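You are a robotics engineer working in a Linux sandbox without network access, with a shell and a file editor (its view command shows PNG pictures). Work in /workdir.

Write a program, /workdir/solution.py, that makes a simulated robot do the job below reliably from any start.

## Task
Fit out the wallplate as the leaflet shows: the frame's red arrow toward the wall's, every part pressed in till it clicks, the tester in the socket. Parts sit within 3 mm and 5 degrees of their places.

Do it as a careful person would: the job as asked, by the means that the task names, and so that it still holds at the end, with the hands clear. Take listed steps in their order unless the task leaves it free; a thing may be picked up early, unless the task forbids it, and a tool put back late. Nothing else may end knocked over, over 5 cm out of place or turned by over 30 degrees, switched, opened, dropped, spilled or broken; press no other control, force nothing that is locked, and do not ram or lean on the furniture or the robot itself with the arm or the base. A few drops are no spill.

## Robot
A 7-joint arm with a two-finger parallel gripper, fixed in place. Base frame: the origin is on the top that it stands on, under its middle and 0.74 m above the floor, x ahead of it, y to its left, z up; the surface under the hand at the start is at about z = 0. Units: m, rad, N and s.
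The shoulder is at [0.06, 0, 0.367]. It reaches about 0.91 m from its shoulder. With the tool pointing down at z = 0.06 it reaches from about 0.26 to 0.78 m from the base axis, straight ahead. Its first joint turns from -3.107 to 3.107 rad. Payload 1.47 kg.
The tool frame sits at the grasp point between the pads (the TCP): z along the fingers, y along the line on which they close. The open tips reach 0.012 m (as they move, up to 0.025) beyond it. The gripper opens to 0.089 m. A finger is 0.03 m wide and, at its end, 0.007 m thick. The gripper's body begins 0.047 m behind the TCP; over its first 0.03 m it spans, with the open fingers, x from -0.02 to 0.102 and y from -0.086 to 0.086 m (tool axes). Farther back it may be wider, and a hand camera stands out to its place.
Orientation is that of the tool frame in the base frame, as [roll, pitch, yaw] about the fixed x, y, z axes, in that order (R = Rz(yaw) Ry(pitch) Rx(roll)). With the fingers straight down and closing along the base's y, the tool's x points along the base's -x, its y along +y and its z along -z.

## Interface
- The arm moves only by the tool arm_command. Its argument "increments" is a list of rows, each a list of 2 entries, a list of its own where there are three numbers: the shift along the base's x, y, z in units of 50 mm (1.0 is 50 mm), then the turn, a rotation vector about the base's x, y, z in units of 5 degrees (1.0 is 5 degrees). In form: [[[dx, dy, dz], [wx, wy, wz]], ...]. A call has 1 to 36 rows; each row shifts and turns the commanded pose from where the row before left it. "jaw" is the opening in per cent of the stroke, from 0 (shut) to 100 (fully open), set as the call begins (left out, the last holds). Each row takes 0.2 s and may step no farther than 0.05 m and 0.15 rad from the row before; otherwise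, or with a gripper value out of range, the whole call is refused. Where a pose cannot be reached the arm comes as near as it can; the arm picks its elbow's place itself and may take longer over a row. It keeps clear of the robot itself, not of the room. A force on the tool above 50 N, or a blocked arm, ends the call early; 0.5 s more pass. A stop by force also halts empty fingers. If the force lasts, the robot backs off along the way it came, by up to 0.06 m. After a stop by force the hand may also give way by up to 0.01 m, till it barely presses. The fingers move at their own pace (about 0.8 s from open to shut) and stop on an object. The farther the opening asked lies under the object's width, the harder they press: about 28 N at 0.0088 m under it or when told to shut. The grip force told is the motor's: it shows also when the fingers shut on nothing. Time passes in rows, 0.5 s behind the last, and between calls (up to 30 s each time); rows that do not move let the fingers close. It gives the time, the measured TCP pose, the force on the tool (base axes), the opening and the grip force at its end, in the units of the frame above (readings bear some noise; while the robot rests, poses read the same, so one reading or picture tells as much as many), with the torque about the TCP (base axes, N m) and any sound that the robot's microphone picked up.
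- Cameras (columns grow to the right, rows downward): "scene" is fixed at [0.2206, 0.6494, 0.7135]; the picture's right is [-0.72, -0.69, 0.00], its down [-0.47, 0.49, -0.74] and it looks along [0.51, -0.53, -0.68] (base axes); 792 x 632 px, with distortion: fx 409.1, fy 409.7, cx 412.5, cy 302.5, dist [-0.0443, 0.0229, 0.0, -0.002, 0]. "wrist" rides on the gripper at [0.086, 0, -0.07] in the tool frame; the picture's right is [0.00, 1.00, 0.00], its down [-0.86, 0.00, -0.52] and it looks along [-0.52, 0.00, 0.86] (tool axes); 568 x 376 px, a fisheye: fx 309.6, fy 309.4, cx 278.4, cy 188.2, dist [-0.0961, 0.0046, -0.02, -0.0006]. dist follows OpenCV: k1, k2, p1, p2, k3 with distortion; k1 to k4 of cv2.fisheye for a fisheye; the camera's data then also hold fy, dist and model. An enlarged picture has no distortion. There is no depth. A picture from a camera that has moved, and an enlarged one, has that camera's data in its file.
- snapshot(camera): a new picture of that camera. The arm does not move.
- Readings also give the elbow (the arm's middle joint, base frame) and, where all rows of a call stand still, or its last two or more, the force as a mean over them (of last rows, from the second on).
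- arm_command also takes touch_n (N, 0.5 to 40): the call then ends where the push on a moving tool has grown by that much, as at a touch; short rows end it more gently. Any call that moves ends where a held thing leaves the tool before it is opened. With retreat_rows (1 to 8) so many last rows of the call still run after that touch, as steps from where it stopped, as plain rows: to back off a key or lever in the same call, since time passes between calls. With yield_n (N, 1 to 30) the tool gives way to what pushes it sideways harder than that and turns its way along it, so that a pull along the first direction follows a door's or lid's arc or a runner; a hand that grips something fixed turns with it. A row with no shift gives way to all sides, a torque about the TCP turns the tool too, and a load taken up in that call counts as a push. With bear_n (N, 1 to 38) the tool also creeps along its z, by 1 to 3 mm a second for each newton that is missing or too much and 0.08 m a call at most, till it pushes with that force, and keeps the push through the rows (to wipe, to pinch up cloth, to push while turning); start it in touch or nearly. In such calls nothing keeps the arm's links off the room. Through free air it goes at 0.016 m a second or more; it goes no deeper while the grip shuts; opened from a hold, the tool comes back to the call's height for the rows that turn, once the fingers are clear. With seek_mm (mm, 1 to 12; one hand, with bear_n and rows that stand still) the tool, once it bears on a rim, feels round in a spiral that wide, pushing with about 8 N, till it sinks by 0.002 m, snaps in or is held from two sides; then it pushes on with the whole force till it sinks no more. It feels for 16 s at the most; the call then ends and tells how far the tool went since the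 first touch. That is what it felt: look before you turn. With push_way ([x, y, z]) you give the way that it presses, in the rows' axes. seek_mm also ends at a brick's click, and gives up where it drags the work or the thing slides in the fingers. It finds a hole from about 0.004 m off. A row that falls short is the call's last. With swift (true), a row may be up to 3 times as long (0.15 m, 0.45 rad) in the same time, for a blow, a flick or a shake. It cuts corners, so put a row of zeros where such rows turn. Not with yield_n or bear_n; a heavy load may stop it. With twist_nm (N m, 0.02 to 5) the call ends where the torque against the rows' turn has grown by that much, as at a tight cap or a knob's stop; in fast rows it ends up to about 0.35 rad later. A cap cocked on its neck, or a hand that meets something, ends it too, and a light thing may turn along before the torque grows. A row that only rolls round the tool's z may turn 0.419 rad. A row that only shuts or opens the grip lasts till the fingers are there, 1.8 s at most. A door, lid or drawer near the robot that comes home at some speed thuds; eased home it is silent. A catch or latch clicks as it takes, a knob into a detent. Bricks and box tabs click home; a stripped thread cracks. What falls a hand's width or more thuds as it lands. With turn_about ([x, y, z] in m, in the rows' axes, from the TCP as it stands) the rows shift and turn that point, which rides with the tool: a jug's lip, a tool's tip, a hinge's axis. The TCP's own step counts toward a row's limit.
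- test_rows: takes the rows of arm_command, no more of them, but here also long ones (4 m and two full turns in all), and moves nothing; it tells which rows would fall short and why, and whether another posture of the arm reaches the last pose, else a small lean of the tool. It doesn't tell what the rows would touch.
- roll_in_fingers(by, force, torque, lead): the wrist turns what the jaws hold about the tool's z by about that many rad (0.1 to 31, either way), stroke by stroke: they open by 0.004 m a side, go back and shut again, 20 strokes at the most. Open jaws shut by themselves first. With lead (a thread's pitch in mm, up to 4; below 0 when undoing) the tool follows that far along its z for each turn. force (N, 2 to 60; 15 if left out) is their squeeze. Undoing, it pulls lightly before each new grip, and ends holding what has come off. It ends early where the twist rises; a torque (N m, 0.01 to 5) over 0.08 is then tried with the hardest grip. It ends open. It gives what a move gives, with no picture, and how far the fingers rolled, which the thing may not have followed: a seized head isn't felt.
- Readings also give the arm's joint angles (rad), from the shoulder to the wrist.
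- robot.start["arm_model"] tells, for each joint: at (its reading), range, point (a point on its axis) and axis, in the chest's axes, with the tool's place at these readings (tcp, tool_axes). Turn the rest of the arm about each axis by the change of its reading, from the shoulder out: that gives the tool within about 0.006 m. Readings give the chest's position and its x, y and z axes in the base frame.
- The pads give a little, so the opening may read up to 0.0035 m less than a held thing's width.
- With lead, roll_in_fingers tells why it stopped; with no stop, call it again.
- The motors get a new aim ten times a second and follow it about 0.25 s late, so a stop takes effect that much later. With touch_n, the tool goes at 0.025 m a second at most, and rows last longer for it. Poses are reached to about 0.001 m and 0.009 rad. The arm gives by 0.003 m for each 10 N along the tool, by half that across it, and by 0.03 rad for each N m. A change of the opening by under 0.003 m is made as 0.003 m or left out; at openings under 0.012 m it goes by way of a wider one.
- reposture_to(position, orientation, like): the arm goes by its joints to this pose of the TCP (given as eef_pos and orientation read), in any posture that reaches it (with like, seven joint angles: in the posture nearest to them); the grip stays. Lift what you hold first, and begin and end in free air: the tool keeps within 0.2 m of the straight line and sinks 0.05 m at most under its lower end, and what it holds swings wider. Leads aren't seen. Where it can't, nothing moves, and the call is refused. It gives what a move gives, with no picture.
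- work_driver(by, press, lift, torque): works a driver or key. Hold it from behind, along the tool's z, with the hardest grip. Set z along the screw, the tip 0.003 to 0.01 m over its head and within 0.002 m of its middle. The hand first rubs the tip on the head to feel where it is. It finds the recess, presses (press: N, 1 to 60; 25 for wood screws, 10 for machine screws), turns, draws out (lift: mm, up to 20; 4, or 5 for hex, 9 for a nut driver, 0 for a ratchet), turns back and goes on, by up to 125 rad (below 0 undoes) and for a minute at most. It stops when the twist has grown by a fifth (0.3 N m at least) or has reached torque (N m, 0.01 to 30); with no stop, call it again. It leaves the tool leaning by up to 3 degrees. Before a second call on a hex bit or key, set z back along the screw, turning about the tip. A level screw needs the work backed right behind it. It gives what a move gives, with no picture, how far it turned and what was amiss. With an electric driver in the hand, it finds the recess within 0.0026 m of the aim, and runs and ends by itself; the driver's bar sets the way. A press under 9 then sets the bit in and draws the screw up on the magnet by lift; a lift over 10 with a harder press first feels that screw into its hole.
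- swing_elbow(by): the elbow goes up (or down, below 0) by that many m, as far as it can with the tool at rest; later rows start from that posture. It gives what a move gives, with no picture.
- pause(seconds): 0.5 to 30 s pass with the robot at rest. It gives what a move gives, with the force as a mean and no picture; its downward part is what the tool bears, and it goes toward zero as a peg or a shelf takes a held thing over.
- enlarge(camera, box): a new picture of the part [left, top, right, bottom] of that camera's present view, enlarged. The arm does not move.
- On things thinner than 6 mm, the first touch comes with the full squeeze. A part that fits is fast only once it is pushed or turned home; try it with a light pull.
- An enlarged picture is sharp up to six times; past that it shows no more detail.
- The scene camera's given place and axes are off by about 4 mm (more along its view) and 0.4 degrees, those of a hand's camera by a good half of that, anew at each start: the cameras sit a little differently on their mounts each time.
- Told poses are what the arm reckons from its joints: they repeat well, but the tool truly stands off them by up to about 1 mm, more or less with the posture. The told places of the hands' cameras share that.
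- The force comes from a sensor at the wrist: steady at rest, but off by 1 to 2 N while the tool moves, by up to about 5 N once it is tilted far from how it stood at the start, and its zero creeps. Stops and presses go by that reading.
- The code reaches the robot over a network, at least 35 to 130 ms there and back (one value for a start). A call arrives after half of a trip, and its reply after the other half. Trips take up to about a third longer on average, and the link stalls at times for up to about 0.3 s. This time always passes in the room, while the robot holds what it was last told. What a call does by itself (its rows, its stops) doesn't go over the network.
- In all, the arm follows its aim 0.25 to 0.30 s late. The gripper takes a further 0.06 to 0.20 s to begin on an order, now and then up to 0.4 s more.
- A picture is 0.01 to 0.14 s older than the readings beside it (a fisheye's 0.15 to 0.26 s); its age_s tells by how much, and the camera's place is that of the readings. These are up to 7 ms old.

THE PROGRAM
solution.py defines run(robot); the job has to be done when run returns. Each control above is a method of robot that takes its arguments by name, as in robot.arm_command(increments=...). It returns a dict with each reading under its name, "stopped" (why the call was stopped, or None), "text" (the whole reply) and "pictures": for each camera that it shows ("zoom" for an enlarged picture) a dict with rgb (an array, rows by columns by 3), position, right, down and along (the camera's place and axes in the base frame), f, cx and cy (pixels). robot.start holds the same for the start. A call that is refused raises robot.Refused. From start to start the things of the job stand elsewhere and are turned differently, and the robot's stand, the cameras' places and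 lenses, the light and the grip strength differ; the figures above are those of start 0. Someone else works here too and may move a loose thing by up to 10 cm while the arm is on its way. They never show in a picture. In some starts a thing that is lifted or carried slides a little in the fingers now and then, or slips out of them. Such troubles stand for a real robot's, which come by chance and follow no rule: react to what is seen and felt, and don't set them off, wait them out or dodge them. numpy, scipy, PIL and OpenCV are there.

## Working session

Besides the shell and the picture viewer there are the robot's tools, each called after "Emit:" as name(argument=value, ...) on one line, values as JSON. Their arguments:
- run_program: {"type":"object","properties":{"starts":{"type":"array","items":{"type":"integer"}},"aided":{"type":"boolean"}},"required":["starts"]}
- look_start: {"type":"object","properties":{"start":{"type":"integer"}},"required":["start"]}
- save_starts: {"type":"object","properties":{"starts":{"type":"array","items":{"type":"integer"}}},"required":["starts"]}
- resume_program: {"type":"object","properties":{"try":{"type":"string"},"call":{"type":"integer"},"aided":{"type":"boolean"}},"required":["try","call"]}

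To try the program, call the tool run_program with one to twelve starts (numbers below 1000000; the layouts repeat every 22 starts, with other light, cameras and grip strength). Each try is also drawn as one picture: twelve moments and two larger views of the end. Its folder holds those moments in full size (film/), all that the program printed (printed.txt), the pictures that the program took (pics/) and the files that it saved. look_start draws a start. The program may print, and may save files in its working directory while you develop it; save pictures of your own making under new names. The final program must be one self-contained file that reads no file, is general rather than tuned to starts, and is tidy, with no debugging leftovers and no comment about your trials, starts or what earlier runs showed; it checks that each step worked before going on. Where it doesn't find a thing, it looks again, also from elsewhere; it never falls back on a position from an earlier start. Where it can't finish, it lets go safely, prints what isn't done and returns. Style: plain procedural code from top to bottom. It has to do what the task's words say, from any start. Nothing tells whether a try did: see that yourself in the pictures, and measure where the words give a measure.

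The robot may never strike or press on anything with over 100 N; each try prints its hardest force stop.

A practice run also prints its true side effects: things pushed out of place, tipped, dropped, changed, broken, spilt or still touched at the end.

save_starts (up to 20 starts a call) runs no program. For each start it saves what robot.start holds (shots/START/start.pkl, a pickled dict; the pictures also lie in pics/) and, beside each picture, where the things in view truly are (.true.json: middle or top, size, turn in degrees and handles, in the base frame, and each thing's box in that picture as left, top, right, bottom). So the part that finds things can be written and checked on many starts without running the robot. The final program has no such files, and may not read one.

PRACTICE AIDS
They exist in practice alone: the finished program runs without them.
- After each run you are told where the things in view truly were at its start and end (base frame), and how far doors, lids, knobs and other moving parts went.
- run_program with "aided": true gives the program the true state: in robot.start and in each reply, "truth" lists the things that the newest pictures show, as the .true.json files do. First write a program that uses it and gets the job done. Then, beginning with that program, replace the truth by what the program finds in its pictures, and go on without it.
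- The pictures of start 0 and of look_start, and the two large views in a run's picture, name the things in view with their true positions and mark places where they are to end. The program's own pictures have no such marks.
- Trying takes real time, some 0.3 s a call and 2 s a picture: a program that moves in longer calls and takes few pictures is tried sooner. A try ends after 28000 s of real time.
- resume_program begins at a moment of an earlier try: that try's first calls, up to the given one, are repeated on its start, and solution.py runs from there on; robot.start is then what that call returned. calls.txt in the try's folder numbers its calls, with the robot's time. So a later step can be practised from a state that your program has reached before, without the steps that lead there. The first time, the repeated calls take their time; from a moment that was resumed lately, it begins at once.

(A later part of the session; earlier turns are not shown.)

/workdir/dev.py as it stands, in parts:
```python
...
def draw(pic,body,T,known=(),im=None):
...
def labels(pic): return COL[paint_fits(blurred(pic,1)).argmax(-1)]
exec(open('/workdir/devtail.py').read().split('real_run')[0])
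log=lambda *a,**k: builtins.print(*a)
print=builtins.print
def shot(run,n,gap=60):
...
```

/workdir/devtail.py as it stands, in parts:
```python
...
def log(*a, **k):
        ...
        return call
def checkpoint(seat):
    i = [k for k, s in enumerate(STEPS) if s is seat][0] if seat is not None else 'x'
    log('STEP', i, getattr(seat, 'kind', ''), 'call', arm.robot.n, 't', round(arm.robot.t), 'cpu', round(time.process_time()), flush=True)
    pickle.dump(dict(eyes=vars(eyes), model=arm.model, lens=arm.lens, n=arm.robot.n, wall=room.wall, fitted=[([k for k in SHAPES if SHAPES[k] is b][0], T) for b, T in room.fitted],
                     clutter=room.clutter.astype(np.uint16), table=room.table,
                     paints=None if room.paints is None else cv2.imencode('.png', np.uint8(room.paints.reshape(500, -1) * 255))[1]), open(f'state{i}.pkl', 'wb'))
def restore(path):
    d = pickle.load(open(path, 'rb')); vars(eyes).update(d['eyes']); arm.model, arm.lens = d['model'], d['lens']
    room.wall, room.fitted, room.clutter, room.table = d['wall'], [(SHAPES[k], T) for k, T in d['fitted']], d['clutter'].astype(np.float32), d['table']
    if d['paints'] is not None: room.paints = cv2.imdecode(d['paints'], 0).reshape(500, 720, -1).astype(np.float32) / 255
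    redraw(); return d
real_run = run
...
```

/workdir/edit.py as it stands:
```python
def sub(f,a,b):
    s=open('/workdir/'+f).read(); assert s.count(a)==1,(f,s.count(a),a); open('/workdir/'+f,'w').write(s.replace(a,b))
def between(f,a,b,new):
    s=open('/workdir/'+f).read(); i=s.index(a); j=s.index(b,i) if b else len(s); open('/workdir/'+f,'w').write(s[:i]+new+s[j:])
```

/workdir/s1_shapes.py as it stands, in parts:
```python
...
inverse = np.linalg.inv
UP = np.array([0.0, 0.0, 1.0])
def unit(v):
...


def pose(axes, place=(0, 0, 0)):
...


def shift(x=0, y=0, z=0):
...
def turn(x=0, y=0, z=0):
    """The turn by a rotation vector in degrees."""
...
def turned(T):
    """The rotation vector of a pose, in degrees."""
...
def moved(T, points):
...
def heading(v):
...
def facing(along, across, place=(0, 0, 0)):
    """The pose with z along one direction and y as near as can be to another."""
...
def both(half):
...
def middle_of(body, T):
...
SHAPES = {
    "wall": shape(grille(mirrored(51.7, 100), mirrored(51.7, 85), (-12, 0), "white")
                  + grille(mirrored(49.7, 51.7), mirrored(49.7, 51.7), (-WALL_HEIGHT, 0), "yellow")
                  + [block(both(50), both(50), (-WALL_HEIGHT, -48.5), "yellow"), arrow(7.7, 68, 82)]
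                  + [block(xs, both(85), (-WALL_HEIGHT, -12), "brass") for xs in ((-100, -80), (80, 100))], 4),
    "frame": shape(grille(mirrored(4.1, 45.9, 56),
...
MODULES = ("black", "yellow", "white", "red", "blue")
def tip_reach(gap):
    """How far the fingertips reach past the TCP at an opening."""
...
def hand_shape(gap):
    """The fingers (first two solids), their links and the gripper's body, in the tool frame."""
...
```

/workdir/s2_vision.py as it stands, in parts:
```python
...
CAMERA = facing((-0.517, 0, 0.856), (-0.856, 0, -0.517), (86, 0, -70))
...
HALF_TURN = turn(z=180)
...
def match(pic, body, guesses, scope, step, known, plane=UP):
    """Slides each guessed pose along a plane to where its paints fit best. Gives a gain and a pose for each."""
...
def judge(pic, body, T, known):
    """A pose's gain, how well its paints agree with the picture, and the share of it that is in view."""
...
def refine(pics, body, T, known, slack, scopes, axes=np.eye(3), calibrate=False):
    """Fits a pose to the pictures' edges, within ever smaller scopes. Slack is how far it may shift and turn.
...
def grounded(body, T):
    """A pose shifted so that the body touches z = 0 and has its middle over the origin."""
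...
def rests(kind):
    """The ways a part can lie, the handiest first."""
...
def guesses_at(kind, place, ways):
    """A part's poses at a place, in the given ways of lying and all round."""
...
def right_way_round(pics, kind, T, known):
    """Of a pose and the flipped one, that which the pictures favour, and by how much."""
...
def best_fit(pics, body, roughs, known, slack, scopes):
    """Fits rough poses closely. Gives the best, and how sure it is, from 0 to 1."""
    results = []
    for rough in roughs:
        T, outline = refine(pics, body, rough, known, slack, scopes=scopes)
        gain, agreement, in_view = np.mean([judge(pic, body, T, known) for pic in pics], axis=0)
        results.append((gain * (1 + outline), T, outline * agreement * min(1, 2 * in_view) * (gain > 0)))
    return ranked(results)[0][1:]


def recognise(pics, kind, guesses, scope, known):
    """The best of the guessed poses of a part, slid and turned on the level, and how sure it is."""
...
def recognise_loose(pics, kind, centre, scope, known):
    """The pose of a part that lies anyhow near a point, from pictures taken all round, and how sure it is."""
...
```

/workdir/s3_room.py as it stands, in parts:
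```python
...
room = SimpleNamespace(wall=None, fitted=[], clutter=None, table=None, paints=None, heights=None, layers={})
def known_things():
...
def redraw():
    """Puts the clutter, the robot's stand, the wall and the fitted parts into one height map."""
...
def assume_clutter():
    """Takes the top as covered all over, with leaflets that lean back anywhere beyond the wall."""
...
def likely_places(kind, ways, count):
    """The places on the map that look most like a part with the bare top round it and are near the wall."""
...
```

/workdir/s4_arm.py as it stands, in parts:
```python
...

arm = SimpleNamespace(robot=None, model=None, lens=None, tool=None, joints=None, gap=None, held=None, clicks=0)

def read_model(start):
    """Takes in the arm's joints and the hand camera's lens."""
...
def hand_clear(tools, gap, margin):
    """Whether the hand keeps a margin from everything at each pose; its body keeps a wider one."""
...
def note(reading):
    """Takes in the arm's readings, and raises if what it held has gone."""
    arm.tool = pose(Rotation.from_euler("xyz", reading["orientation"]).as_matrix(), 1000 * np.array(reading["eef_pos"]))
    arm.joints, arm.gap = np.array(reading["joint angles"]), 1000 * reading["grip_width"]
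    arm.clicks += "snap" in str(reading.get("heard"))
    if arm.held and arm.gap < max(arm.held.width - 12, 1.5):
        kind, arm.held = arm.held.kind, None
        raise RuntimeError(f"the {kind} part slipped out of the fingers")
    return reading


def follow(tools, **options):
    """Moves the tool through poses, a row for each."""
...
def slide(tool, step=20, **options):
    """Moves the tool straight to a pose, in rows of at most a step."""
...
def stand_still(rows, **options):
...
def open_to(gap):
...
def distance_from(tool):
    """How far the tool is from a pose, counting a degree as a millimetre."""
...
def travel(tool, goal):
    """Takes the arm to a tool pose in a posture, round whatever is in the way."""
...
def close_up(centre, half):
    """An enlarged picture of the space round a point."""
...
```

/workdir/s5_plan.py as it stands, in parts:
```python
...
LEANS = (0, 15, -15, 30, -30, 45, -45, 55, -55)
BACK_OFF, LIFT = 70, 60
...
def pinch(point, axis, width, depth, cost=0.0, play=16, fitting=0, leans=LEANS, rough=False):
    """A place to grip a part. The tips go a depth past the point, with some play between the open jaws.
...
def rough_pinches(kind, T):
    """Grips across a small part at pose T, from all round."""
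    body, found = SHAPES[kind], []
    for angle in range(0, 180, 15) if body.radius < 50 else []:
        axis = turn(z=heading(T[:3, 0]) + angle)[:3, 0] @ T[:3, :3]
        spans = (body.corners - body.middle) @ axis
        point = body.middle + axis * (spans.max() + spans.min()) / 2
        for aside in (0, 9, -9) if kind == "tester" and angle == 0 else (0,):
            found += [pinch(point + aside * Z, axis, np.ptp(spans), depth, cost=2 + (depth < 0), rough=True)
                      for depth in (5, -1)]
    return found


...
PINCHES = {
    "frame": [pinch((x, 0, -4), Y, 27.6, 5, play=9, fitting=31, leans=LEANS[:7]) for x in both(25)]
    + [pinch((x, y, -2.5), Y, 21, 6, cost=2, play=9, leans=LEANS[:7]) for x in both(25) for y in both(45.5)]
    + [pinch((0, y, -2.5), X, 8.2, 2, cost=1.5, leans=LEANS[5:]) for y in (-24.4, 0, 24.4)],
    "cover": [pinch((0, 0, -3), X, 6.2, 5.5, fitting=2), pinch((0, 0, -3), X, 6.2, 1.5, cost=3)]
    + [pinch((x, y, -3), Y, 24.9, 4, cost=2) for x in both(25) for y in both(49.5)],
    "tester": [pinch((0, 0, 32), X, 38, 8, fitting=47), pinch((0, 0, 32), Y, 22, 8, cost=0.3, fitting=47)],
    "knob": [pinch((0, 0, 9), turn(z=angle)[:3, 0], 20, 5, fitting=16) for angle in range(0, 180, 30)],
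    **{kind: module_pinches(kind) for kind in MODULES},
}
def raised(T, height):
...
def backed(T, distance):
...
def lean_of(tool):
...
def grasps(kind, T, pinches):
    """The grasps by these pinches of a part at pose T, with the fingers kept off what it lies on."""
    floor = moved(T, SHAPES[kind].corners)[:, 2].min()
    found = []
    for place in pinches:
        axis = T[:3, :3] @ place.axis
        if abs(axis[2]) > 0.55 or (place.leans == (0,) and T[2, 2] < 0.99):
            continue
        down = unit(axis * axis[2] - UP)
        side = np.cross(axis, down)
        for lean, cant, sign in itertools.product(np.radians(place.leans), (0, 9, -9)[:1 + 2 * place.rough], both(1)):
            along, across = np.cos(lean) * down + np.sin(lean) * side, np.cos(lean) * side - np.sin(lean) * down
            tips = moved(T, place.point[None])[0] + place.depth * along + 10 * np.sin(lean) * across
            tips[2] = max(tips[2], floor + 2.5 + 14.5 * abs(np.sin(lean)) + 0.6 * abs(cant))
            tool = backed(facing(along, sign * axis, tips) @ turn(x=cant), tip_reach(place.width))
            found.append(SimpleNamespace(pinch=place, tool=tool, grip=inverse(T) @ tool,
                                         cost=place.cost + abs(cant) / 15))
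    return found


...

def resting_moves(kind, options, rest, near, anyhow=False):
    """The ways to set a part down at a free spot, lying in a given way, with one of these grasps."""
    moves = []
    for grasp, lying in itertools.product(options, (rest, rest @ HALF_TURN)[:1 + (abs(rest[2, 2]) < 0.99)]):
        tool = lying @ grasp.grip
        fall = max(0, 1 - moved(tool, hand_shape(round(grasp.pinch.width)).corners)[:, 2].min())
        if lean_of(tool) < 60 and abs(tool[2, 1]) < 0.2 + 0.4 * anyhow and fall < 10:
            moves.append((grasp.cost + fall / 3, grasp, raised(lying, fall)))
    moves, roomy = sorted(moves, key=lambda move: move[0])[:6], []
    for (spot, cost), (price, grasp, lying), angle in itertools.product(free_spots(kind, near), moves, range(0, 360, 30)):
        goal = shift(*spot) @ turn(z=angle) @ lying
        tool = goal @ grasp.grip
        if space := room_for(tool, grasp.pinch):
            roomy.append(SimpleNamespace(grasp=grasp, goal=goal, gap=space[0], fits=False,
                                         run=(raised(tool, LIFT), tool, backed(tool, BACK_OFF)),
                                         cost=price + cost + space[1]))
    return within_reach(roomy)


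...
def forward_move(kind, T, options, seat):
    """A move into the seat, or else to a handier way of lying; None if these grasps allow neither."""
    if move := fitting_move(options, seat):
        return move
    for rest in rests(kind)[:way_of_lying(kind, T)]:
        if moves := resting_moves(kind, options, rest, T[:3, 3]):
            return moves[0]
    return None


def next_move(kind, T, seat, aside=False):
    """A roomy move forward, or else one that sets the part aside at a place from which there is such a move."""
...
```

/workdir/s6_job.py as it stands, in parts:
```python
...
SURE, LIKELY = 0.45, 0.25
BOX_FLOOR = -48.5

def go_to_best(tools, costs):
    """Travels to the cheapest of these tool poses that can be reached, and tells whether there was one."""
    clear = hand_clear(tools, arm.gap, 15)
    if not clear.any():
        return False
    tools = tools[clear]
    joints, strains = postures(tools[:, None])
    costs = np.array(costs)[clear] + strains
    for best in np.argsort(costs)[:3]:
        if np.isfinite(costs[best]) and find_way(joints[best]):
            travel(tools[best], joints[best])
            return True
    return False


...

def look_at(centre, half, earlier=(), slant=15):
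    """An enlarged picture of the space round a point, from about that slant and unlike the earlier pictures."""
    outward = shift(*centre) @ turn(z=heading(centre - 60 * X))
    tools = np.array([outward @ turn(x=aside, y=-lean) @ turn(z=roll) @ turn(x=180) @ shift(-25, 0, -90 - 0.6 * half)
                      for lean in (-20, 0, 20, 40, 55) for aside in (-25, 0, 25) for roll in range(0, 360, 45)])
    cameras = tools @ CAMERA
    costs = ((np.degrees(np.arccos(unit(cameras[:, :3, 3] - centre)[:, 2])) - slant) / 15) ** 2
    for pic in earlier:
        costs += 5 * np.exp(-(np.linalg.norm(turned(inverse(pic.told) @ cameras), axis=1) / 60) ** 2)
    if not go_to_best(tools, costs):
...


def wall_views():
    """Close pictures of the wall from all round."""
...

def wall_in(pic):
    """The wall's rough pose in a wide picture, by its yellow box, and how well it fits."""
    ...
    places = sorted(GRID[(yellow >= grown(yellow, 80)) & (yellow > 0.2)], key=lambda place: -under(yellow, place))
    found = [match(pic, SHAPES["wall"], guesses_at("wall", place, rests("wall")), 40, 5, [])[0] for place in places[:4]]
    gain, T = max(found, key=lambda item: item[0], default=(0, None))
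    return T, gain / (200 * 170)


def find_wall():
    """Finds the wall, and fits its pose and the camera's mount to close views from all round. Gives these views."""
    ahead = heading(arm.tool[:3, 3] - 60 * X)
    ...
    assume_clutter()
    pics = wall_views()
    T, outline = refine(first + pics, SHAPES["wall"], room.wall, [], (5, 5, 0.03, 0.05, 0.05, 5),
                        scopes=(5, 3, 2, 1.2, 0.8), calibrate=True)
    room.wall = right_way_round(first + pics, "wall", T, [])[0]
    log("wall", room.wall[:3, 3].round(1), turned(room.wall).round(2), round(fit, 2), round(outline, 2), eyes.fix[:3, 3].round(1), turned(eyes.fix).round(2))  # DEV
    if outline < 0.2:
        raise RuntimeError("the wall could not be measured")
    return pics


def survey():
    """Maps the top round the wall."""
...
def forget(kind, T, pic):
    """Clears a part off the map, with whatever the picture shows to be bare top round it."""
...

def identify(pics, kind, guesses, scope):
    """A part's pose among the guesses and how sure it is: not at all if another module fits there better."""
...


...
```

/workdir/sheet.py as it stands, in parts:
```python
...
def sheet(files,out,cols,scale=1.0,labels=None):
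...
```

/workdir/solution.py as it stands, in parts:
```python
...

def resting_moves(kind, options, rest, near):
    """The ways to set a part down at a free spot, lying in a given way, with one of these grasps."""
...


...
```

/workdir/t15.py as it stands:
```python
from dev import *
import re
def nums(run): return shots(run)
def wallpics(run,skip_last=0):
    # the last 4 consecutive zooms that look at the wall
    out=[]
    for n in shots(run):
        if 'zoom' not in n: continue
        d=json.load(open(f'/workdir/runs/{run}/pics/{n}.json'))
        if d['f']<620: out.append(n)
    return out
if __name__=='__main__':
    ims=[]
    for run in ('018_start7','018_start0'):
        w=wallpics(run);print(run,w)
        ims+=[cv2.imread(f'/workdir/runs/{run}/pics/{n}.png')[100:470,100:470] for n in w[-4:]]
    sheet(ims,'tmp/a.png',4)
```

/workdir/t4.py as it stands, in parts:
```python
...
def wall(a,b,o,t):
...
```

```bash
cd /workdir && python3 - <<'E'
from edit import *
sub('s5_plan.py','def resting_moves(kind, options, rest, near, anyhow=False):','def resting_moves(kind, options, rest, near):')
sub('s5_plan.py','''        if lean_of(tool) < 60 and abs(tool[2, 1]) < 0.2 + 0.4 * anyhow and fall < 10:
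            moves.append((grasp.cost + fall / 3, grasp, raised(lying, fall)))
''','''        if lean_of(tool) < 60 and abs(tool[2, 1]) < 0.6 and fall < 9:
            moves.append((grasp.cost + fall / 3 + 8 * tool[2, 1] ** 2, grasp, raised(lying, fall)))
''')
sub('s5_plan.py','''    """The ways to set a part down at a free spot, lying in a given way, with one of these grasps."""''',
'''    """The ways to set a part down at a free spot, lying in a given way, with one of these grasps.

    Where the fingers would reach the top first, the part is let go from a few millimetres up.
    """''')
sub('s5_plan.py','cost=place.cost + abs(cant) / 15))','cost=place.cost + abs(cant) / 15 + 8 * axis[2] ** 2))')
sub('s5_plan.py','''    "knob": [pinch((0, 0, 9), turn(z=angle)[:3, 0], 20, 5, fitting=16) for angle in range(0, 180, 30)],''',
'''    "knob": [pinch((0, 0, 9), turn(z=angle)[:3, 0], 20, 5, fitting=16) for angle in range(0, 180, 30)]
    + [pinch((0, 0, 7.5), X, 20, 1, cost=0.3, leans=LEANS[3:])],''')
sub('s5_plan.py','''                return move
    return forward
''','''                return move
    return forward or next(iter(resting_moves(kind, options, grounded(SHAPES[kind], T), T[:3, 3])), None)
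''')
E
cat > t19.py <<'E'
from dev import *
restore('runs/018_start4/state9.pkl');arm.joints=np.array([0,0,0,1.5,0,1.5,0.]);arm.gap=88
for w in (1,2):
    T=shift(430,400,0)@turn(z=37)@rests('knob')[w]
    for g in grasps('knob',T,[PINCHES['knob'][0],PINCHES['knob'][-1]])[::2]:
        for lying in (rests('knob')[w-1],rests('knob')[w-1]@HALF_TURN)[:w]:
            tool=lying@g.grip
            if lean_of(tool)<60:
                c=moved(inverse(g.grip),SHAPES['knob'].middle[None])[0]
                print(w,g.pinch.depth,round(lean_of(g.tool)),round(lean_of(tool)),'low1',moved(g.tool,hand_shape(20).corners)[:,2].min().round(1),'low2',moved(tool,hand_shape(20).corners)[:,2].min().round(1),'centre x',c[0].round(1),'depth',(tip_reach(20)-c[2]).round(1))
E
python3 t19.py
```

```text
1 5 45 46 low1 3.2 low2 -9.2 centre x 6.9 depth 3.0
1 5 55 36 low1 2.8 low2 -7.7 centre x 7.8 depth 3.4
1 1 45 46 low1 4.7 low2 -7.9 centre x 7.0 depth 1.0
1 1 55 36 low1 4.6 low2 -6.0 centre x 8.2 depth 1.0
2 5 30 59 low1 3.0 low2 -9.1 centre x 7.0 depth 1.5
2 5 30 59 low1 3.0 low2 -9.1 centre x -7.0 depth 1.5
2 5 45 44 low1 3.2 low2 -7.9 centre x 9.7 depth 2.4
2 5 45 44 low1 3.2 low2 -7.9 centre x -9.7 depth 2.4
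2 5 55 34 low1 2.8 low2 -6.3 centre x 10.6 depth 3.3
2 5 55 34 low1 2.8 low2 -6.3 centre x -10.6 depth 3.3
2 1 30 59 low1 3.0 low2 -7.1 centre x 5.3 depth 0.5
2 1 30 59 low1 3.0 low2 -7.1 centre x -5.3 depth 0.5
2 1 45 44 low1 3.2 low2 -5.0 centre x 7.7 depth 0.4
2 1 45 44 low1 3.2 low2 -5.0 centre x -7.7 depth 0.4
2 1 55 34 low1 2.8 low2 -3.0 centre x 8.8 depth 0.6
2 1 55 34 low1 2.8 low2 -3.0 centre x -8.8 depth 0.6
```

```bash
cd /workdir && python3 - <<'E'
from edit import *
sub('s2_vision.py','* (gain > 0)))','* (gain > 20)))')
sub('s5_plan.py','pinch((0, 0, -3), X, 6.2, 1.5, cost=3)','pinch((0, 0, -3), X, 6.2, 0.5, cost=3)')
sub('s4_arm.py','held=None, clicks=0)','held=None, snaps=0, pops=0)')
sub('s4_arm.py','''    arm.clicks += "snap" in str(reading.get("heard"))
''','''    heard = str(reading.get("heard"))
    arm.snaps, arm.pops = arm.snaps + heard.count("snap"), arm.pops + heard.count("pop")
''')
sub('s6_job.py','def go_to_best(tools, costs):','def go_to_best(tools, costs, margin=15):')
sub('s6_job.py','hand_clear(tools, arm.gap, 15)','hand_clear(tools, arm.gap, margin)')
between('s6_job.py','def look_at','def wall_in','''def look_at(centre, half, earlier=(), slant=15, side=UP):
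    """An enlarged picture round a point, at about a slant from a side and unlike the earlier ones; or None."""
    outward = shift(*centre) @ turn(z=heading(centre - 60 * X))
    tools = np.array([outward @ turn(x=aside, y=-lean) @ turn(z=roll) @ turn(x=180) @ shift(-25, 0, -90 - 0.6 * half)
                      for lean in (-20, 0, 20, 40, 55) for aside in (-25, 0, 25) for roll in range(0, 360, 45)])
    cameras = tools @ CAMERA
    costs = ((np.degrees(np.arccos(unit(cameras[:, :3, 3] - centre) @ unit(side))) - slant) / 15) ** 2
    for pic in earlier:
        costs += 5 * np.exp(-(np.linalg.norm(turned(inverse(pic.told) @ cameras), axis=1) / 60) ** 2)
    return close_up(centre, half) if go_to_best(tools, costs) else None


def views_round(centre, half):
    """Enlarged pictures of the space round a point, from all round."""
    pics = []
    for _ in range(4):
        pics.append(look_at(centre, half, pics, slant=20))
        if pics[-1] is None:
            raise RuntimeError("there is no place to look from")
    return pics


''')
sub('s6_job.py','''    found = [match(pic, SHAPES["wall"], guesses_at("wall", place, rests("wall")), 40, 5, [])[0] for place in places[:4]]
''','''    found = [item for place in places[:4]
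             for item in match(pic, SHAPES["wall"], guesses_at("wall", place, rests("wall")), 40, 5, [])]
''')
sub('s6_job.py','''    pics = wall_views()
    T, outline = refine(first + pics, SHAPES["wall"], room.wall, [], (5, 5, 0.03, 0.05, 0.05, 5),
                        scopes=(5, 3, 2, 1.2, 0.8), calibrate=True)
''','''    pics = views_round(room.wall[:3, 3], 130)
    T, outline = refine(first + pics, SHAPES["wall"], room.wall, [], (5, 5, 0.03, 0.05, 0.05, 5), (5, 3, 2, 1.2, 0.8),
                        calibrate=True)
''')
sub('s6_job.py',' from all round. Gives these views."""',' from all round."""')
sub('s6_job.py','''        raise RuntimeError("the wall could not be measured")
    return pics
''','''        raise RuntimeError("the wall could not be measured")
''')
between('s6_job.py','def identify',None,'''def checked(pics, kind, T, quality):
    """A recognised pose and how sure it is: not at all if another module fits there better."""
    rivals = MODULES if kind in MODULES else [kind]
    best = max(rivals, key=lambda rival: sum(judge(pic, SHAPES[rival], T, known_things())[0] for pic in pics))
    log("  identify", kind, best, round(quality, 2), T[:3, 3].round(1), turned(T).round(0))  # DEV
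    return T, quality * (best == kind)


def identify(pics, kind, guesses, scope):
    return checked(pics, kind, *recognise(pics, kind, guesses, scope, known_things()))


def keyed(kind, T, pics):
    """Turns a part's pose the right way round, where that matters, with more pictures till it is plain."""
    if kind not in ("frame", "tester", "knob") and (kind != "red" or T[2, 2] < 0.9):
        return T
    ends = T[:3, 2] * (1, 1, 0)
    for side in (UP - ends, UP + ends, UP - ends, None):
        T, margin = right_way_round(pics, kind, T, known_things())
        log("  margin", round(margin))  # DEV
        if margin > 22 or side is None:
            return T
        if pic := look_at(T[:3, 3], SHAPES[kind].radius + 30, pics, 10, side):
            pics = pics + [pic]
            T = refine(pics, SHAPES[kind], T, known_things(), (2, 2, 0.1, 0.2, 0.2, 2), (2, 1, 0.6))[0]


def examine(kind, place):
    """Looks for a part that rests at a place on the top, from elsewhere too if in doubt. Gives its pose, or None."""
    pics = []
    while len(pics) < 3 and (pic := look_at(place + 12 * UP, SHAPES[kind].radius + 30, pics)):
        T, quality = identify([pic], kind, guesses_at(kind, place, rests(kind)), 20)
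        if quality > SURE:
            forget(kind, T, pic)
            return keyed(kind, T, [pic])
        if quality < LIKELY:
            break
        pics.append(pic)
    return None


def search_round(kind, centre, scope):
    """Looks from all round for a part that may have fallen anyhow near a point. Gives its pose, or None."""
    pics = views_round(centre, SHAPES[kind].radius + scope)
    T, quality = checked(pics, kind, *recognise_loose(pics, kind, centre, scope, known_things()))
    if quality < SURE:
        return None
    forget(kind, T, pics[0])
    return keyed(kind, T, pics)


def find(kind):
    """Goes through the likely places on the map till it finds a part."""
    places = likely_places(kind, rests(kind), 8)
    for place in places:
        if (T := examine(kind, place)) is not None:
            return T
    for place in places[:3]:
        if (T := search_round(kind, place + 20 * UP, 35)) is not None:
            return T
    raise RuntimeError(f"the {kind} part was not found")


def find_in_box():
    """The kind and pose of a part that lies in the wall's box, or None."""
    pics, floor = views_round(room.wall[:3, 3], 70), room.wall[:3, 3] + BOX_FLOOR * UP
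    T, quality, kind = max(((*identify(pics, kind, guesses_at(kind, floor, rests(kind)), 35), kind)
                            for kind in (*MODULES, "tester", "knob")), key=lambda item: item[1])
    return (kind, T) if quality > LIKELY else None


# ---------------------------------------------------------------- handling

DOWN = [0, 0, -1]


def seen_in_hand(held):
    """The held part's pose in the tool frame as a new picture shows it, and the share of its outline that agrees."""
    body, T = SHAPES[held.kind], arm.tool @ held.seen
    pic = close_up(middle_of(body, T), body.radius + 15)
    T, outline = refine([pic], body, T, known_things(), (3, 0.5, 1.5, 0.5, 5, 1), (4, 2.5, 1.5, 1, 0.6),
                        arm.tool[:3, :3])
    return inverse(arm.tool) @ T, outline


def release(gap):
    """Opens the fingers and draws them back, slowly at first."""
    arm.held = None
    open_to(gap)
    follow([backed(arm.tool, distance) for distance in (1, 2, 4, 6, 9, 15, 30, 50, BACK_OFF)])


def pick(kind, T, grasp):
    """Takes a part after a last look at it, notes how it sits between the fingers, and lifts it."""
    body, width = SHAPES[kind], grasp.pinch.width
    open_to(grasp.gap)
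    travel(backed(grasp.tool, BACK_OFF), grasp.joints)
    seen, quality = identify([close_up(middle_of(body, T), body.radius + 20)], kind, [T], 10)
    if quality < LIKELY:
        raise RuntimeError(f"the {kind} part is no longer where it was")
    T = pose(T[:3, :3], seen[:3, 3]) if kind == "knob" and abs(T[2, 2]) > 0.99 else seen
    tool = T @ grasp.grip
    slide(tool, step=5, touch_n=4)
    if distance_from(tool) > 3:
        release(grasp.gap)
        raise RuntimeError(f"the fingers met something on their way to the {kind} part")
    stand_still(6, jaw=0)
    if not (15 if grasp.pinch.rough else max(width - 4, 1.5)) < arm.gap < width + 2:
        release(grasp.gap)
        raise RuntimeError(f"the fingers did not close on the {kind} part as they should")
    place = inverse(arm.tool) @ T
    place[1, 3] = inverse(grasp.grip)[1, 3]
    held = SimpleNamespace(kind=kind, width=arm.gap, grasp=grasp, lay=T, pose=place, seen=place)
    held.seen, held.outline = seen_in_hand(held)
    log("  picked", round(arm.gap, 1), "of", round(width, 1), (arm.tool - tool)[:3, 3].round(1), "bias", (held.seen - held.pose)[:3, 3].round(1), turned(held.seen @ inverse(held.pose)).round(1), round(held.outline, 2))  # DEV
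    arm.held = held
    slide(raised(arm.tool, LIFT))


def check_hold():
    """Follows a small shift of the part between the fingers. Tells whether it still sits well enough."""
    held = arm.held
    seen, outline = seen_in_hand(held)
    now = seen @ inverse(held.seen) @ held.pose
    drift = np.linalg.norm((inverse(now) - held.grasp.grip)[:3, 3])
    log("  hold", round(outline, 2), (now - held.pose)[:3, 3].round(1), turned(now @ inverse(held.pose)).round(1))  # DEV
    if outline < 0.5 * held.outline or drift > 5 or np.linalg.norm(turned(now @ held.grasp.grip)) > 8:
        return False
    held.pose, held.seen = now, seen
    return True


def set_down(move):
    """Lowers the held part at the move's goal till it touches, and lets go."""
    travel(move.run[0], move.joints)
    if not move.grasp.pinch.rough:
        check_hold()
    tool = move.goal @ inverse(arm.held.pose)
    slide(raised(tool, 40))
    slide(raised(tool, -8), step=2, touch_n=2)
    log("  set", (arm.tool - tool)[:3, 3].round(1))  # DEV
    release(move.gap)


def push_home(forces):
    """Pushes down harder and harder till there is a click, and eases off. Tells whether there was one."""
    snaps = arm.snaps
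    for force in forces:
        if arm.snaps == snaps:
            stand_still(10, bear_n=force, push_way=DOWN)
            log("  push", force, (inverse(room.wall) @ arm.tool)[:3, 3].round(1), arm.snaps - snaps)  # DEV
    stand_still(8, bear_n=2, push_way=DOWN)
    return arm.snaps > snaps


def insert(move, seat):
    """Feels the held part into its seat, pushes it as far as is good for it, and lets go."""
    travel(move.run[0], move.joints)
    for _ in range(2):
        if not check_hold():
            raise RuntimeError(f"the {seat.kind} part has slid in the fingers")
        tool = move.goal @ inverse(arm.held.pose)
        off = lambda: (inverse(room.wall)[:3, :3] @ (arm.tool - tool)[:3, 3]).round(1)  # DEV
        slide(raised(tool, seat.entry + 8))
        hook("hover", seat)  # DEV
        slide(raised(tool, seat.short), step=2, touch_n=3)
        log("  touch", off())  # DEV
        for _ in range(2):
            if arm.tool[2, 3] - tool[2, 3] > seat.rim:
                stand_still(5, bear_n=5, seek_mm=3, push_way=DOWN)
                log("  seek", off())  # DEV
        if arm.tool[2, 3] - tool[2, 3] < seat.rim and np.hypot(*(arm.tool - tool)[:2, 3]) < 5:
            if seat.forces:
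                push_home(seat.forces)
                log("  eased", off())  # DEV
            return release(arm.held.width + seat.play)
        slide(raised(arm.tool, seat.entry + 15))
    raise RuntimeError(f"the {seat.kind} part would not go into its seat")


def touch_down(point, lines, gap):
    """Sets the fingertips on a point, closing along one of some lines. Gives how far above it they touch, or None."""
    open_to(gap)
    tools = np.array([backed(facing(-Z, line, point), tip_reach(gap) + 35) for line in lines])
    if not go_to_best(tools, np.zeros(len(tools)), margin=2.5):
        return None
    level = arm.tool[2, 3] - 35
    slide(raised(arm.tool, -37), step=2, touch_n=3)
    log("  down", round(arm.tool[2, 3] - level, 1))  # DEV
    return arm.tool[2, 3] - level


def press(seat):
    """Presses a part that lies in its seat home with the fingertips. If it sticks, they rub it round a little."""
    place, line, gap = seat.press
    height = touch_down((room.wall @ seat.pose @ shift(*place))[:3, 3],
                        [sign * room.wall[:3, :3] @ line for sign in both(1)], gap)
    if height is not None and height < seat.rim and not push_home([20]):
        spiral = [shift(*turn(z=60 * k)[:3, 0] * min(1 + k / 6, 3, 24 - k)) @ arm.tool for k in range(25)]
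        follow(spiral, bear_n=4, push_way=DOWN)
        push_home([20, 30, 38])
    release(gap)


def drag(kind, T, goal):
    """Draws a part along under the shut fingertips till its middle is over a goal."""
    corners = moved(T, SHAPES[kind].corners)
    top = corners[corners[:, 2] > corners[:, 2].max() - 1.5].mean(0)
    if touch_down(top, [turn(z=angle)[:3, 0] for angle in range(0, 360, 45)], 0) is not None:
        slide(shift(*(goal - middle_of(SHAPES[kind], T))[:2]) @ arm.tool, step=1.5, bear_n=4, push_way=DOWN)
    release(0)


def free_hand():
    """Lifts the hand, and puts what it holds down at a free spot, lying as it did."""
    slide(raised(arm.tool, np.clip(200 - arm.tool[2, 3], 0, LIFT)))
    if held := arm.held:
        moves = resting_moves(held.kind, [held.grasp], grounded(SHAPES[held.kind], held.lay), arm.tool[:3, 3])
        if not moves:
            raise RuntimeError(f"there is no place to put the {held.kind} part down")
        set_down(moves[0])


# ---------------------------------------------------------------- the job

def seat_for(kind, place, entry, rim, press, turns=(0, 180), short=-1, forces=(20, 30), play=9):
    """Where a part ends on the wall, the turns that it may have there, and how it goes in.

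    Heights are over that place: the part may first touch at entry, is in its seat below rim, and is lowered
    to short. It is pushed with the forces and let go with some play between the fingers. Press is the place
    for the fingertips on it, the line on which they close, and their opening.
    """
    return SimpleNamespace(kind=kind, pose=shift(*place), entry=entry, rim=rim, press=press, turns=turns, short=short,
                           forces=forces, play=play)


def slot_for(kind, column, row):
    return seat_for(kind, (25 * column, 24.4 * row, 2.5), 31, 6, ((0, 5, 8.5), X, 26),
                    turns=(0,) if kind == "red" else (0, 180), play=9 if column < 0 else 3.5)


STEPS = [
    seat_for("frame", (0, 0, 2.5), 10, 5, ((0, 0, 0), Y, 80), turns=(0,)),
    slot_for("black", -1, -1), slot_for("yellow", -1, 0), slot_for("white", -1, 1),
    slot_for("red", 1, -1), slot_for("white", 1, 0), slot_for("blue", 1, 1),
    seat_for("cover", (0, 0, 11), 20, 14, ((0, 0, 0), Y, 85), short=10.5, forces=()),
    seat_for("tester", (25, -24.4, 3), 28, 17.2, ((0, 0, 45), X, 12), turns=(0,), forces=(8,)),
    seat_for("knob", (25, 24.4, 12), 10, 5, ((0, 0, 15), Y, 0), turns=range(0, 360, 45)),
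]


def in_seat(seat, T):
    """Whether a part at pose T lies in its seat, though perhaps not yet home."""
    off = inverse(room.wall @ seat.pose) @ T
    angles = [np.linalg.norm(turned(off @ turn(z=angle))) for angle in seat.turns]
    upright = off[2, 2] > 0.98 if seat.kind == "knob" else min(angles) < 10
    return upright and np.hypot(*off[:2, 3]) < 3 and off[2, 3] < seat.rim


def bring(seat, T):
    """Takes a part from pose T into its seat, with as many regrips as it needs."""
    kind = seat.kind
    for _ in range(6):
        move = next_move(kind, T, seat)
        if move is None:
            raise RuntimeError(f"there is no way to take the {kind} part")
        log("  move", move.fits, round(move.cost, 1), "lean", round(lean_of(move.grasp.tool)), round(lean_of(move.run[1])), "gap", round(move.grasp.gap, 1), move.goal[:3, 3].round())  # DEV
        pick(kind, T, move.grasp)
        if move.fits:
            return insert(move, seat)
        set_down(move)
        T = examine(kind, move.goal[:3, 3] * (1, 1, 0))
        if T is None:
            raise RuntimeError(f"the {kind} part is not where it was set down")
    raise RuntimeError(f"the {kind} part could not be turned to fit")


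def clear_box():
    """Takes out whatever lies in the wall's box, first drawing it to the middle if it lies too near a side."""
    for _ in range(5):
        if not (found := find_in_box()):
            return
        kind, T = found
        move = next_move(kind, T, next(seat for seat in STEPS if seat.kind == kind), aside=True)
        log("  box", kind, move and round(move.cost, 1), (inverse(room.wall) @ T @ shift(*SHAPES[kind].middle))[:3, 3].round(1))  # DEV
        if move is None or move.cost > 6:
            drag(kind, T, room.wall[:3, 3])
        else:
            pick(kind, T, move.grasp)
            set_down(move)
            survey()
    raise RuntimeError("the wall's box could not be cleared")


def all_home():
    """Whether the clicks that were heard, less those undone, account for one part more than is fitted."""
    return arm.snaps - arm.pops > len(room.fitted)


def fit(seat):
    """Fits a part, starting afresh after each trouble. An earlier part that springs out is pressed home again."""
    snaps, pops = arm.snaps, arm.pops
    for attempt in range(10):
        try:
            T = None
            if attempt:
                free_hand()
                survey()
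                T = search_round(seat.kind, room.wall[:3, 3] + 20 * UP, 100)
            if T is not None and in_seat(seat, T):
                press(seat)
            if T is None and seat is STEPS[0]:
                clear_box()
            if arm.snaps == snaps:
                bring(seat, find(seat.kind) if T is None else T)
            for other in STEPS[len(room.fitted)::-1]:
                if not all_home() and (other is seat or arm.pops > pops):
                    press(other)
        except (RuntimeError, arm.robot.Refused) as trouble:
            print(f"Trouble with the {seat.kind} part: {trouble}.")
        if all_home():
            room.fitted.append((SHAPES[seat.kind], room.wall @ seat.pose))
            return redraw()
    raise RuntimeError(f"the {seat.kind} part did not click home")


def run(robot):
    arm.robot = robot
    read_model(robot.start)
    note(robot.start)
    assume_clutter()
    try:
        slide(raised(arm.tool, max(0, 340 - arm.tool[2, 3])))
        find_wall()
        survey()
        for seat in STEPS:
            checkpoint(seat)  # DEV
            fit(seat)
        print("The wallplate is fitted out.")
    except (RuntimeError, robot.Refused) as trouble:
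        print(f"Stopped: {trouble}. Not fitted:", ", ".join(seat.kind for seat in STEPS[len(room.fitted):]))
    free_hand()
''')
s=open('/workdir/devtail.py').read()
s=s.replace("def checkpoint(seat):","if 'hook' not in globals():\n    def hook(*a): pass\ndef checkpoint(seat):")
s=s.replace("    redraw(); return d","    arm.snaps, arm.pops = len(room.fitted), 0\n    redraw(); return d")
open('/workdir/devtail.py','w').write(s)
E
./mk.sh; awk 'length>120 && !/# DEV$/' s*_*.py
cat > t20.py <<'E'
from t15 import *
ims=[]
for run,st,kind,sets in (('018_start7',5,'white',[['796','802','810','814'],['1192','1198','1207','1211']]),('018_start0',9,'knob',[['1171','1177','1185','1189']]),('018_start8',7,'cover',None)):
    restore(f'runs/{run}/state{st}.pkl')
    if sets is None:
        w=[n[:-5] for n in wallpics(run)];print(w[-40:]);continue
    for S in sets:
        pics=[shot(run,n+'_zoom',88) for n in S];t=time.time()
        T,q=recognise_loose(pics,kind,room.wall[:3,3]+20*UP,100,known_things())
        T,m=right_way_round(pics,kind,T,known_things())
        L=inverse(room.wall)@T
        print(run,round(q,2),round(m),L[:3,3].round(1),turned(L).round(),middle_of(SHAPES[kind],T).round(1),round(time.time()-t,1))
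        ims+=[draw(p,SHAPES[kind],T,known_things())[130:430,130:430] for p in pics]
sheet(ims,'tmp/a.png',4)
E
python3 t20.py
```

```text
1600 solution.py
    for (spot, cost), (price, grasp, lying), angle in itertools.product(free_spots(kind, near), moves, range(0, 360, 30)):
018_start7 0.0 0 [ 34.6  49.7 124.8] [ -3. -24.  25.] [503.6 123.1 171.6] 17.8
018_start7 0.0 0 [ 34.1  50.3 125.4] [ -9. -24.  25.] [503.9 123.4 172.3] 16.1
018_start0 0.0 98 [15.5 44.9 98.6] [ 43.  -8. -18.] [513.4 146.7 156.5] 8.0
['610', '615', '619', '624', '628', '662', '668', '676', '681', '684', '690', '694', '730', '737', '745', '750', '755', '759', '792', '798', '806', '811', '816', '820', '855', '861', '870', '875', '914', '920', '928', '933', '972', '978', '986', '991', '1018', '1022', '1043', '1051']
```

View /workdir/tmp/a.png

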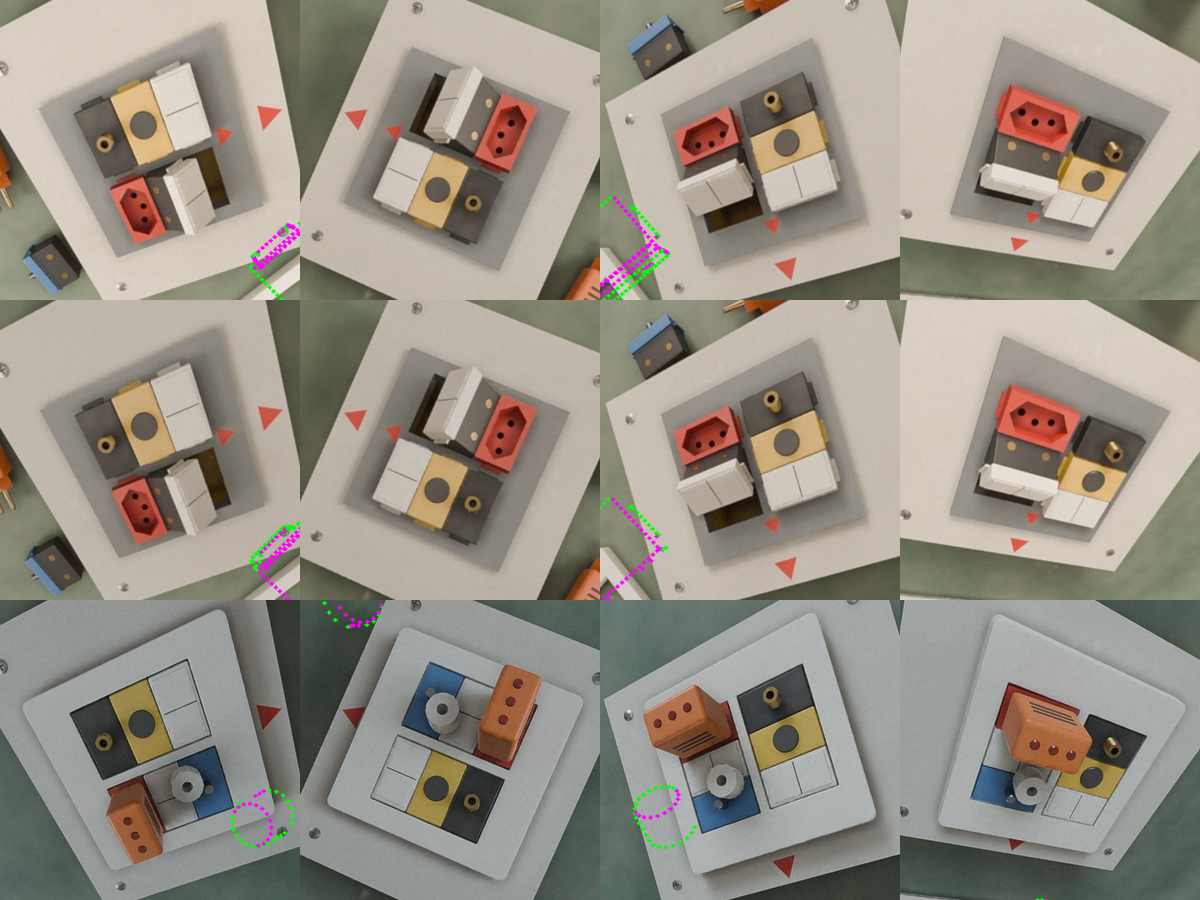

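```bash
cd /workdir && ls && wc -l s*_*.py && cat mk.sh devtail.py
```

```text
__pycache__
col0.py
dev.py
devtail.py
dims.py
dims2.py
dims3.py
e1.py
e2.py
edit.py
eng0.py
lg.sh
mk.sh
pics
rect.py
runs
s1_shapes.py
s2_vision.py
s3_room.py
s4_arm.py
s5_plan.py
s6_job.py
sheet.py
shots
solution.py
start0
t1.py
t10.py
t11.py
t12.py
t13.py
t14.py
t15.py
t16.py
t17.py
t18.py
t19.py
t2.py
t20.py
t2b.py
t3.py
t4.py
t5.py
t6.py
t7.py
t8.py
t9.py
tmp
x1.py
x2.py
x3.py
x4.py
x5.py
x6.py
x7.py
x8.py
xh.py
xlib.py
xs.py
  237 s1_shapes.py
  305 s2_vision.py
  145 s3_room.py
  211 s4_arm.py
  201 s5_plan.py
  459 s6_job.py
 1558 total
#!/bin/bash
# mk.sh [experiment.py]: dev build;  mk.sh final: clean build
cd /workdir
if [ "$1" = final ]; then cat s[0-9]_*.py | grep -v '# DEV$' > solution.py; else cat s[0-9]_*.py $1 devtail.py > solution.py; fi
python3 -m py_compile solution.py && wc -l solution.py


import pickle, time, traceback, builtins
def log(*a, **k):
    with open('log.txt', 'a') as f: builtins.print(*a, file=f)
def print(*a, **k):
    log(*a); builtins.print(*[str(x)[:200] if not str(x).startswith('Trace') else x for x in a], '@', getattr(arm.robot, 'n', 0))
class Counted:
    def __init__(self, robot): self.r, self.n, self.start, self.Refused = robot, 0, robot.start, robot.Refused
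    def __getattr__(self, name):
        def call(**kw):
            self.n += 1
            try: rep = getattr(self.r, name)(**kw)
            except self.Refused as x:
                log('    REFUSED', self.n, name, str(x)[:90]); raise
            if 't' in rep: self.t = rep['t']
            if 'truth' in rep and rep['truth']: self.truth = rep['truth']
            if rep.get('stopped') and 'as much as was asked' not in rep['stopped']: log('    STOP', self.n, name, rep['stopped'][:160])
            if rep.get('heard') and rep['heard'] != 'snap': log('    HEARD', self.n, name, rep['heard'])
            return rep
        return call
if 'hook' not in globals():
    def hook(*a): pass
def checkpoint(seat):
    i = [k for k, s in enumerate(STEPS) if s is seat][0] if seat is not None else 'x'
    log('STEP', i, getattr(seat, 'kind', ''), 'call', arm.robot.n, 't', round(arm.robot.t), 'cpu', round(time.process_time()), flush=True)
    pickle.dump(dict(eyes=vars(eyes), model=arm.model, lens=arm.lens, n=arm.robot.n, wall=room.wall, fitted=[([k for k in SHAPES if SHAPES[k] is b][0], T) for b, T in room.fitted],
                     clutter=room.clutter.astype(np.uint16), table=room.table,
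                     paints=None if room.paints is None else cv2.imencode('.png', np.uint8(room.paints.reshape(500, -1) * 255))[1]), open(f'state{i}.pkl', 'wb'))
def restore(path):
    d = pickle.load(open(path, 'rb')); vars(eyes).update(d['eyes']); arm.model, arm.lens = d['model'], d['lens']
    room.wall, room.fitted, room.clutter, room.table = d['wall'], [(SHAPES[k], T) for k, T in d['fitted']], d['clutter'].astype(np.float32), d['table']
    if d['paints'] is not None: room.paints = cv2.imdecode(d['paints'], 0).reshape(500, 720, -1).astype(np.float32) / 255
    arm.snaps, arm.pops = len(room.fitted), 0
    redraw(); return d
real_run = run
def run(robot):
    np.set_printoptions(suppress=True, linewidth=200)
    robot = arm.robot = Counted(robot)
    try: (experiment if 'experiment' in globals() else real_run)(robot)
    except Exception: print(traceback.format_exc()[-900:])
    print('END call', robot.n, 't', round(getattr(robot, 't', 0)), 'cpu', round(time.process_time()))
```

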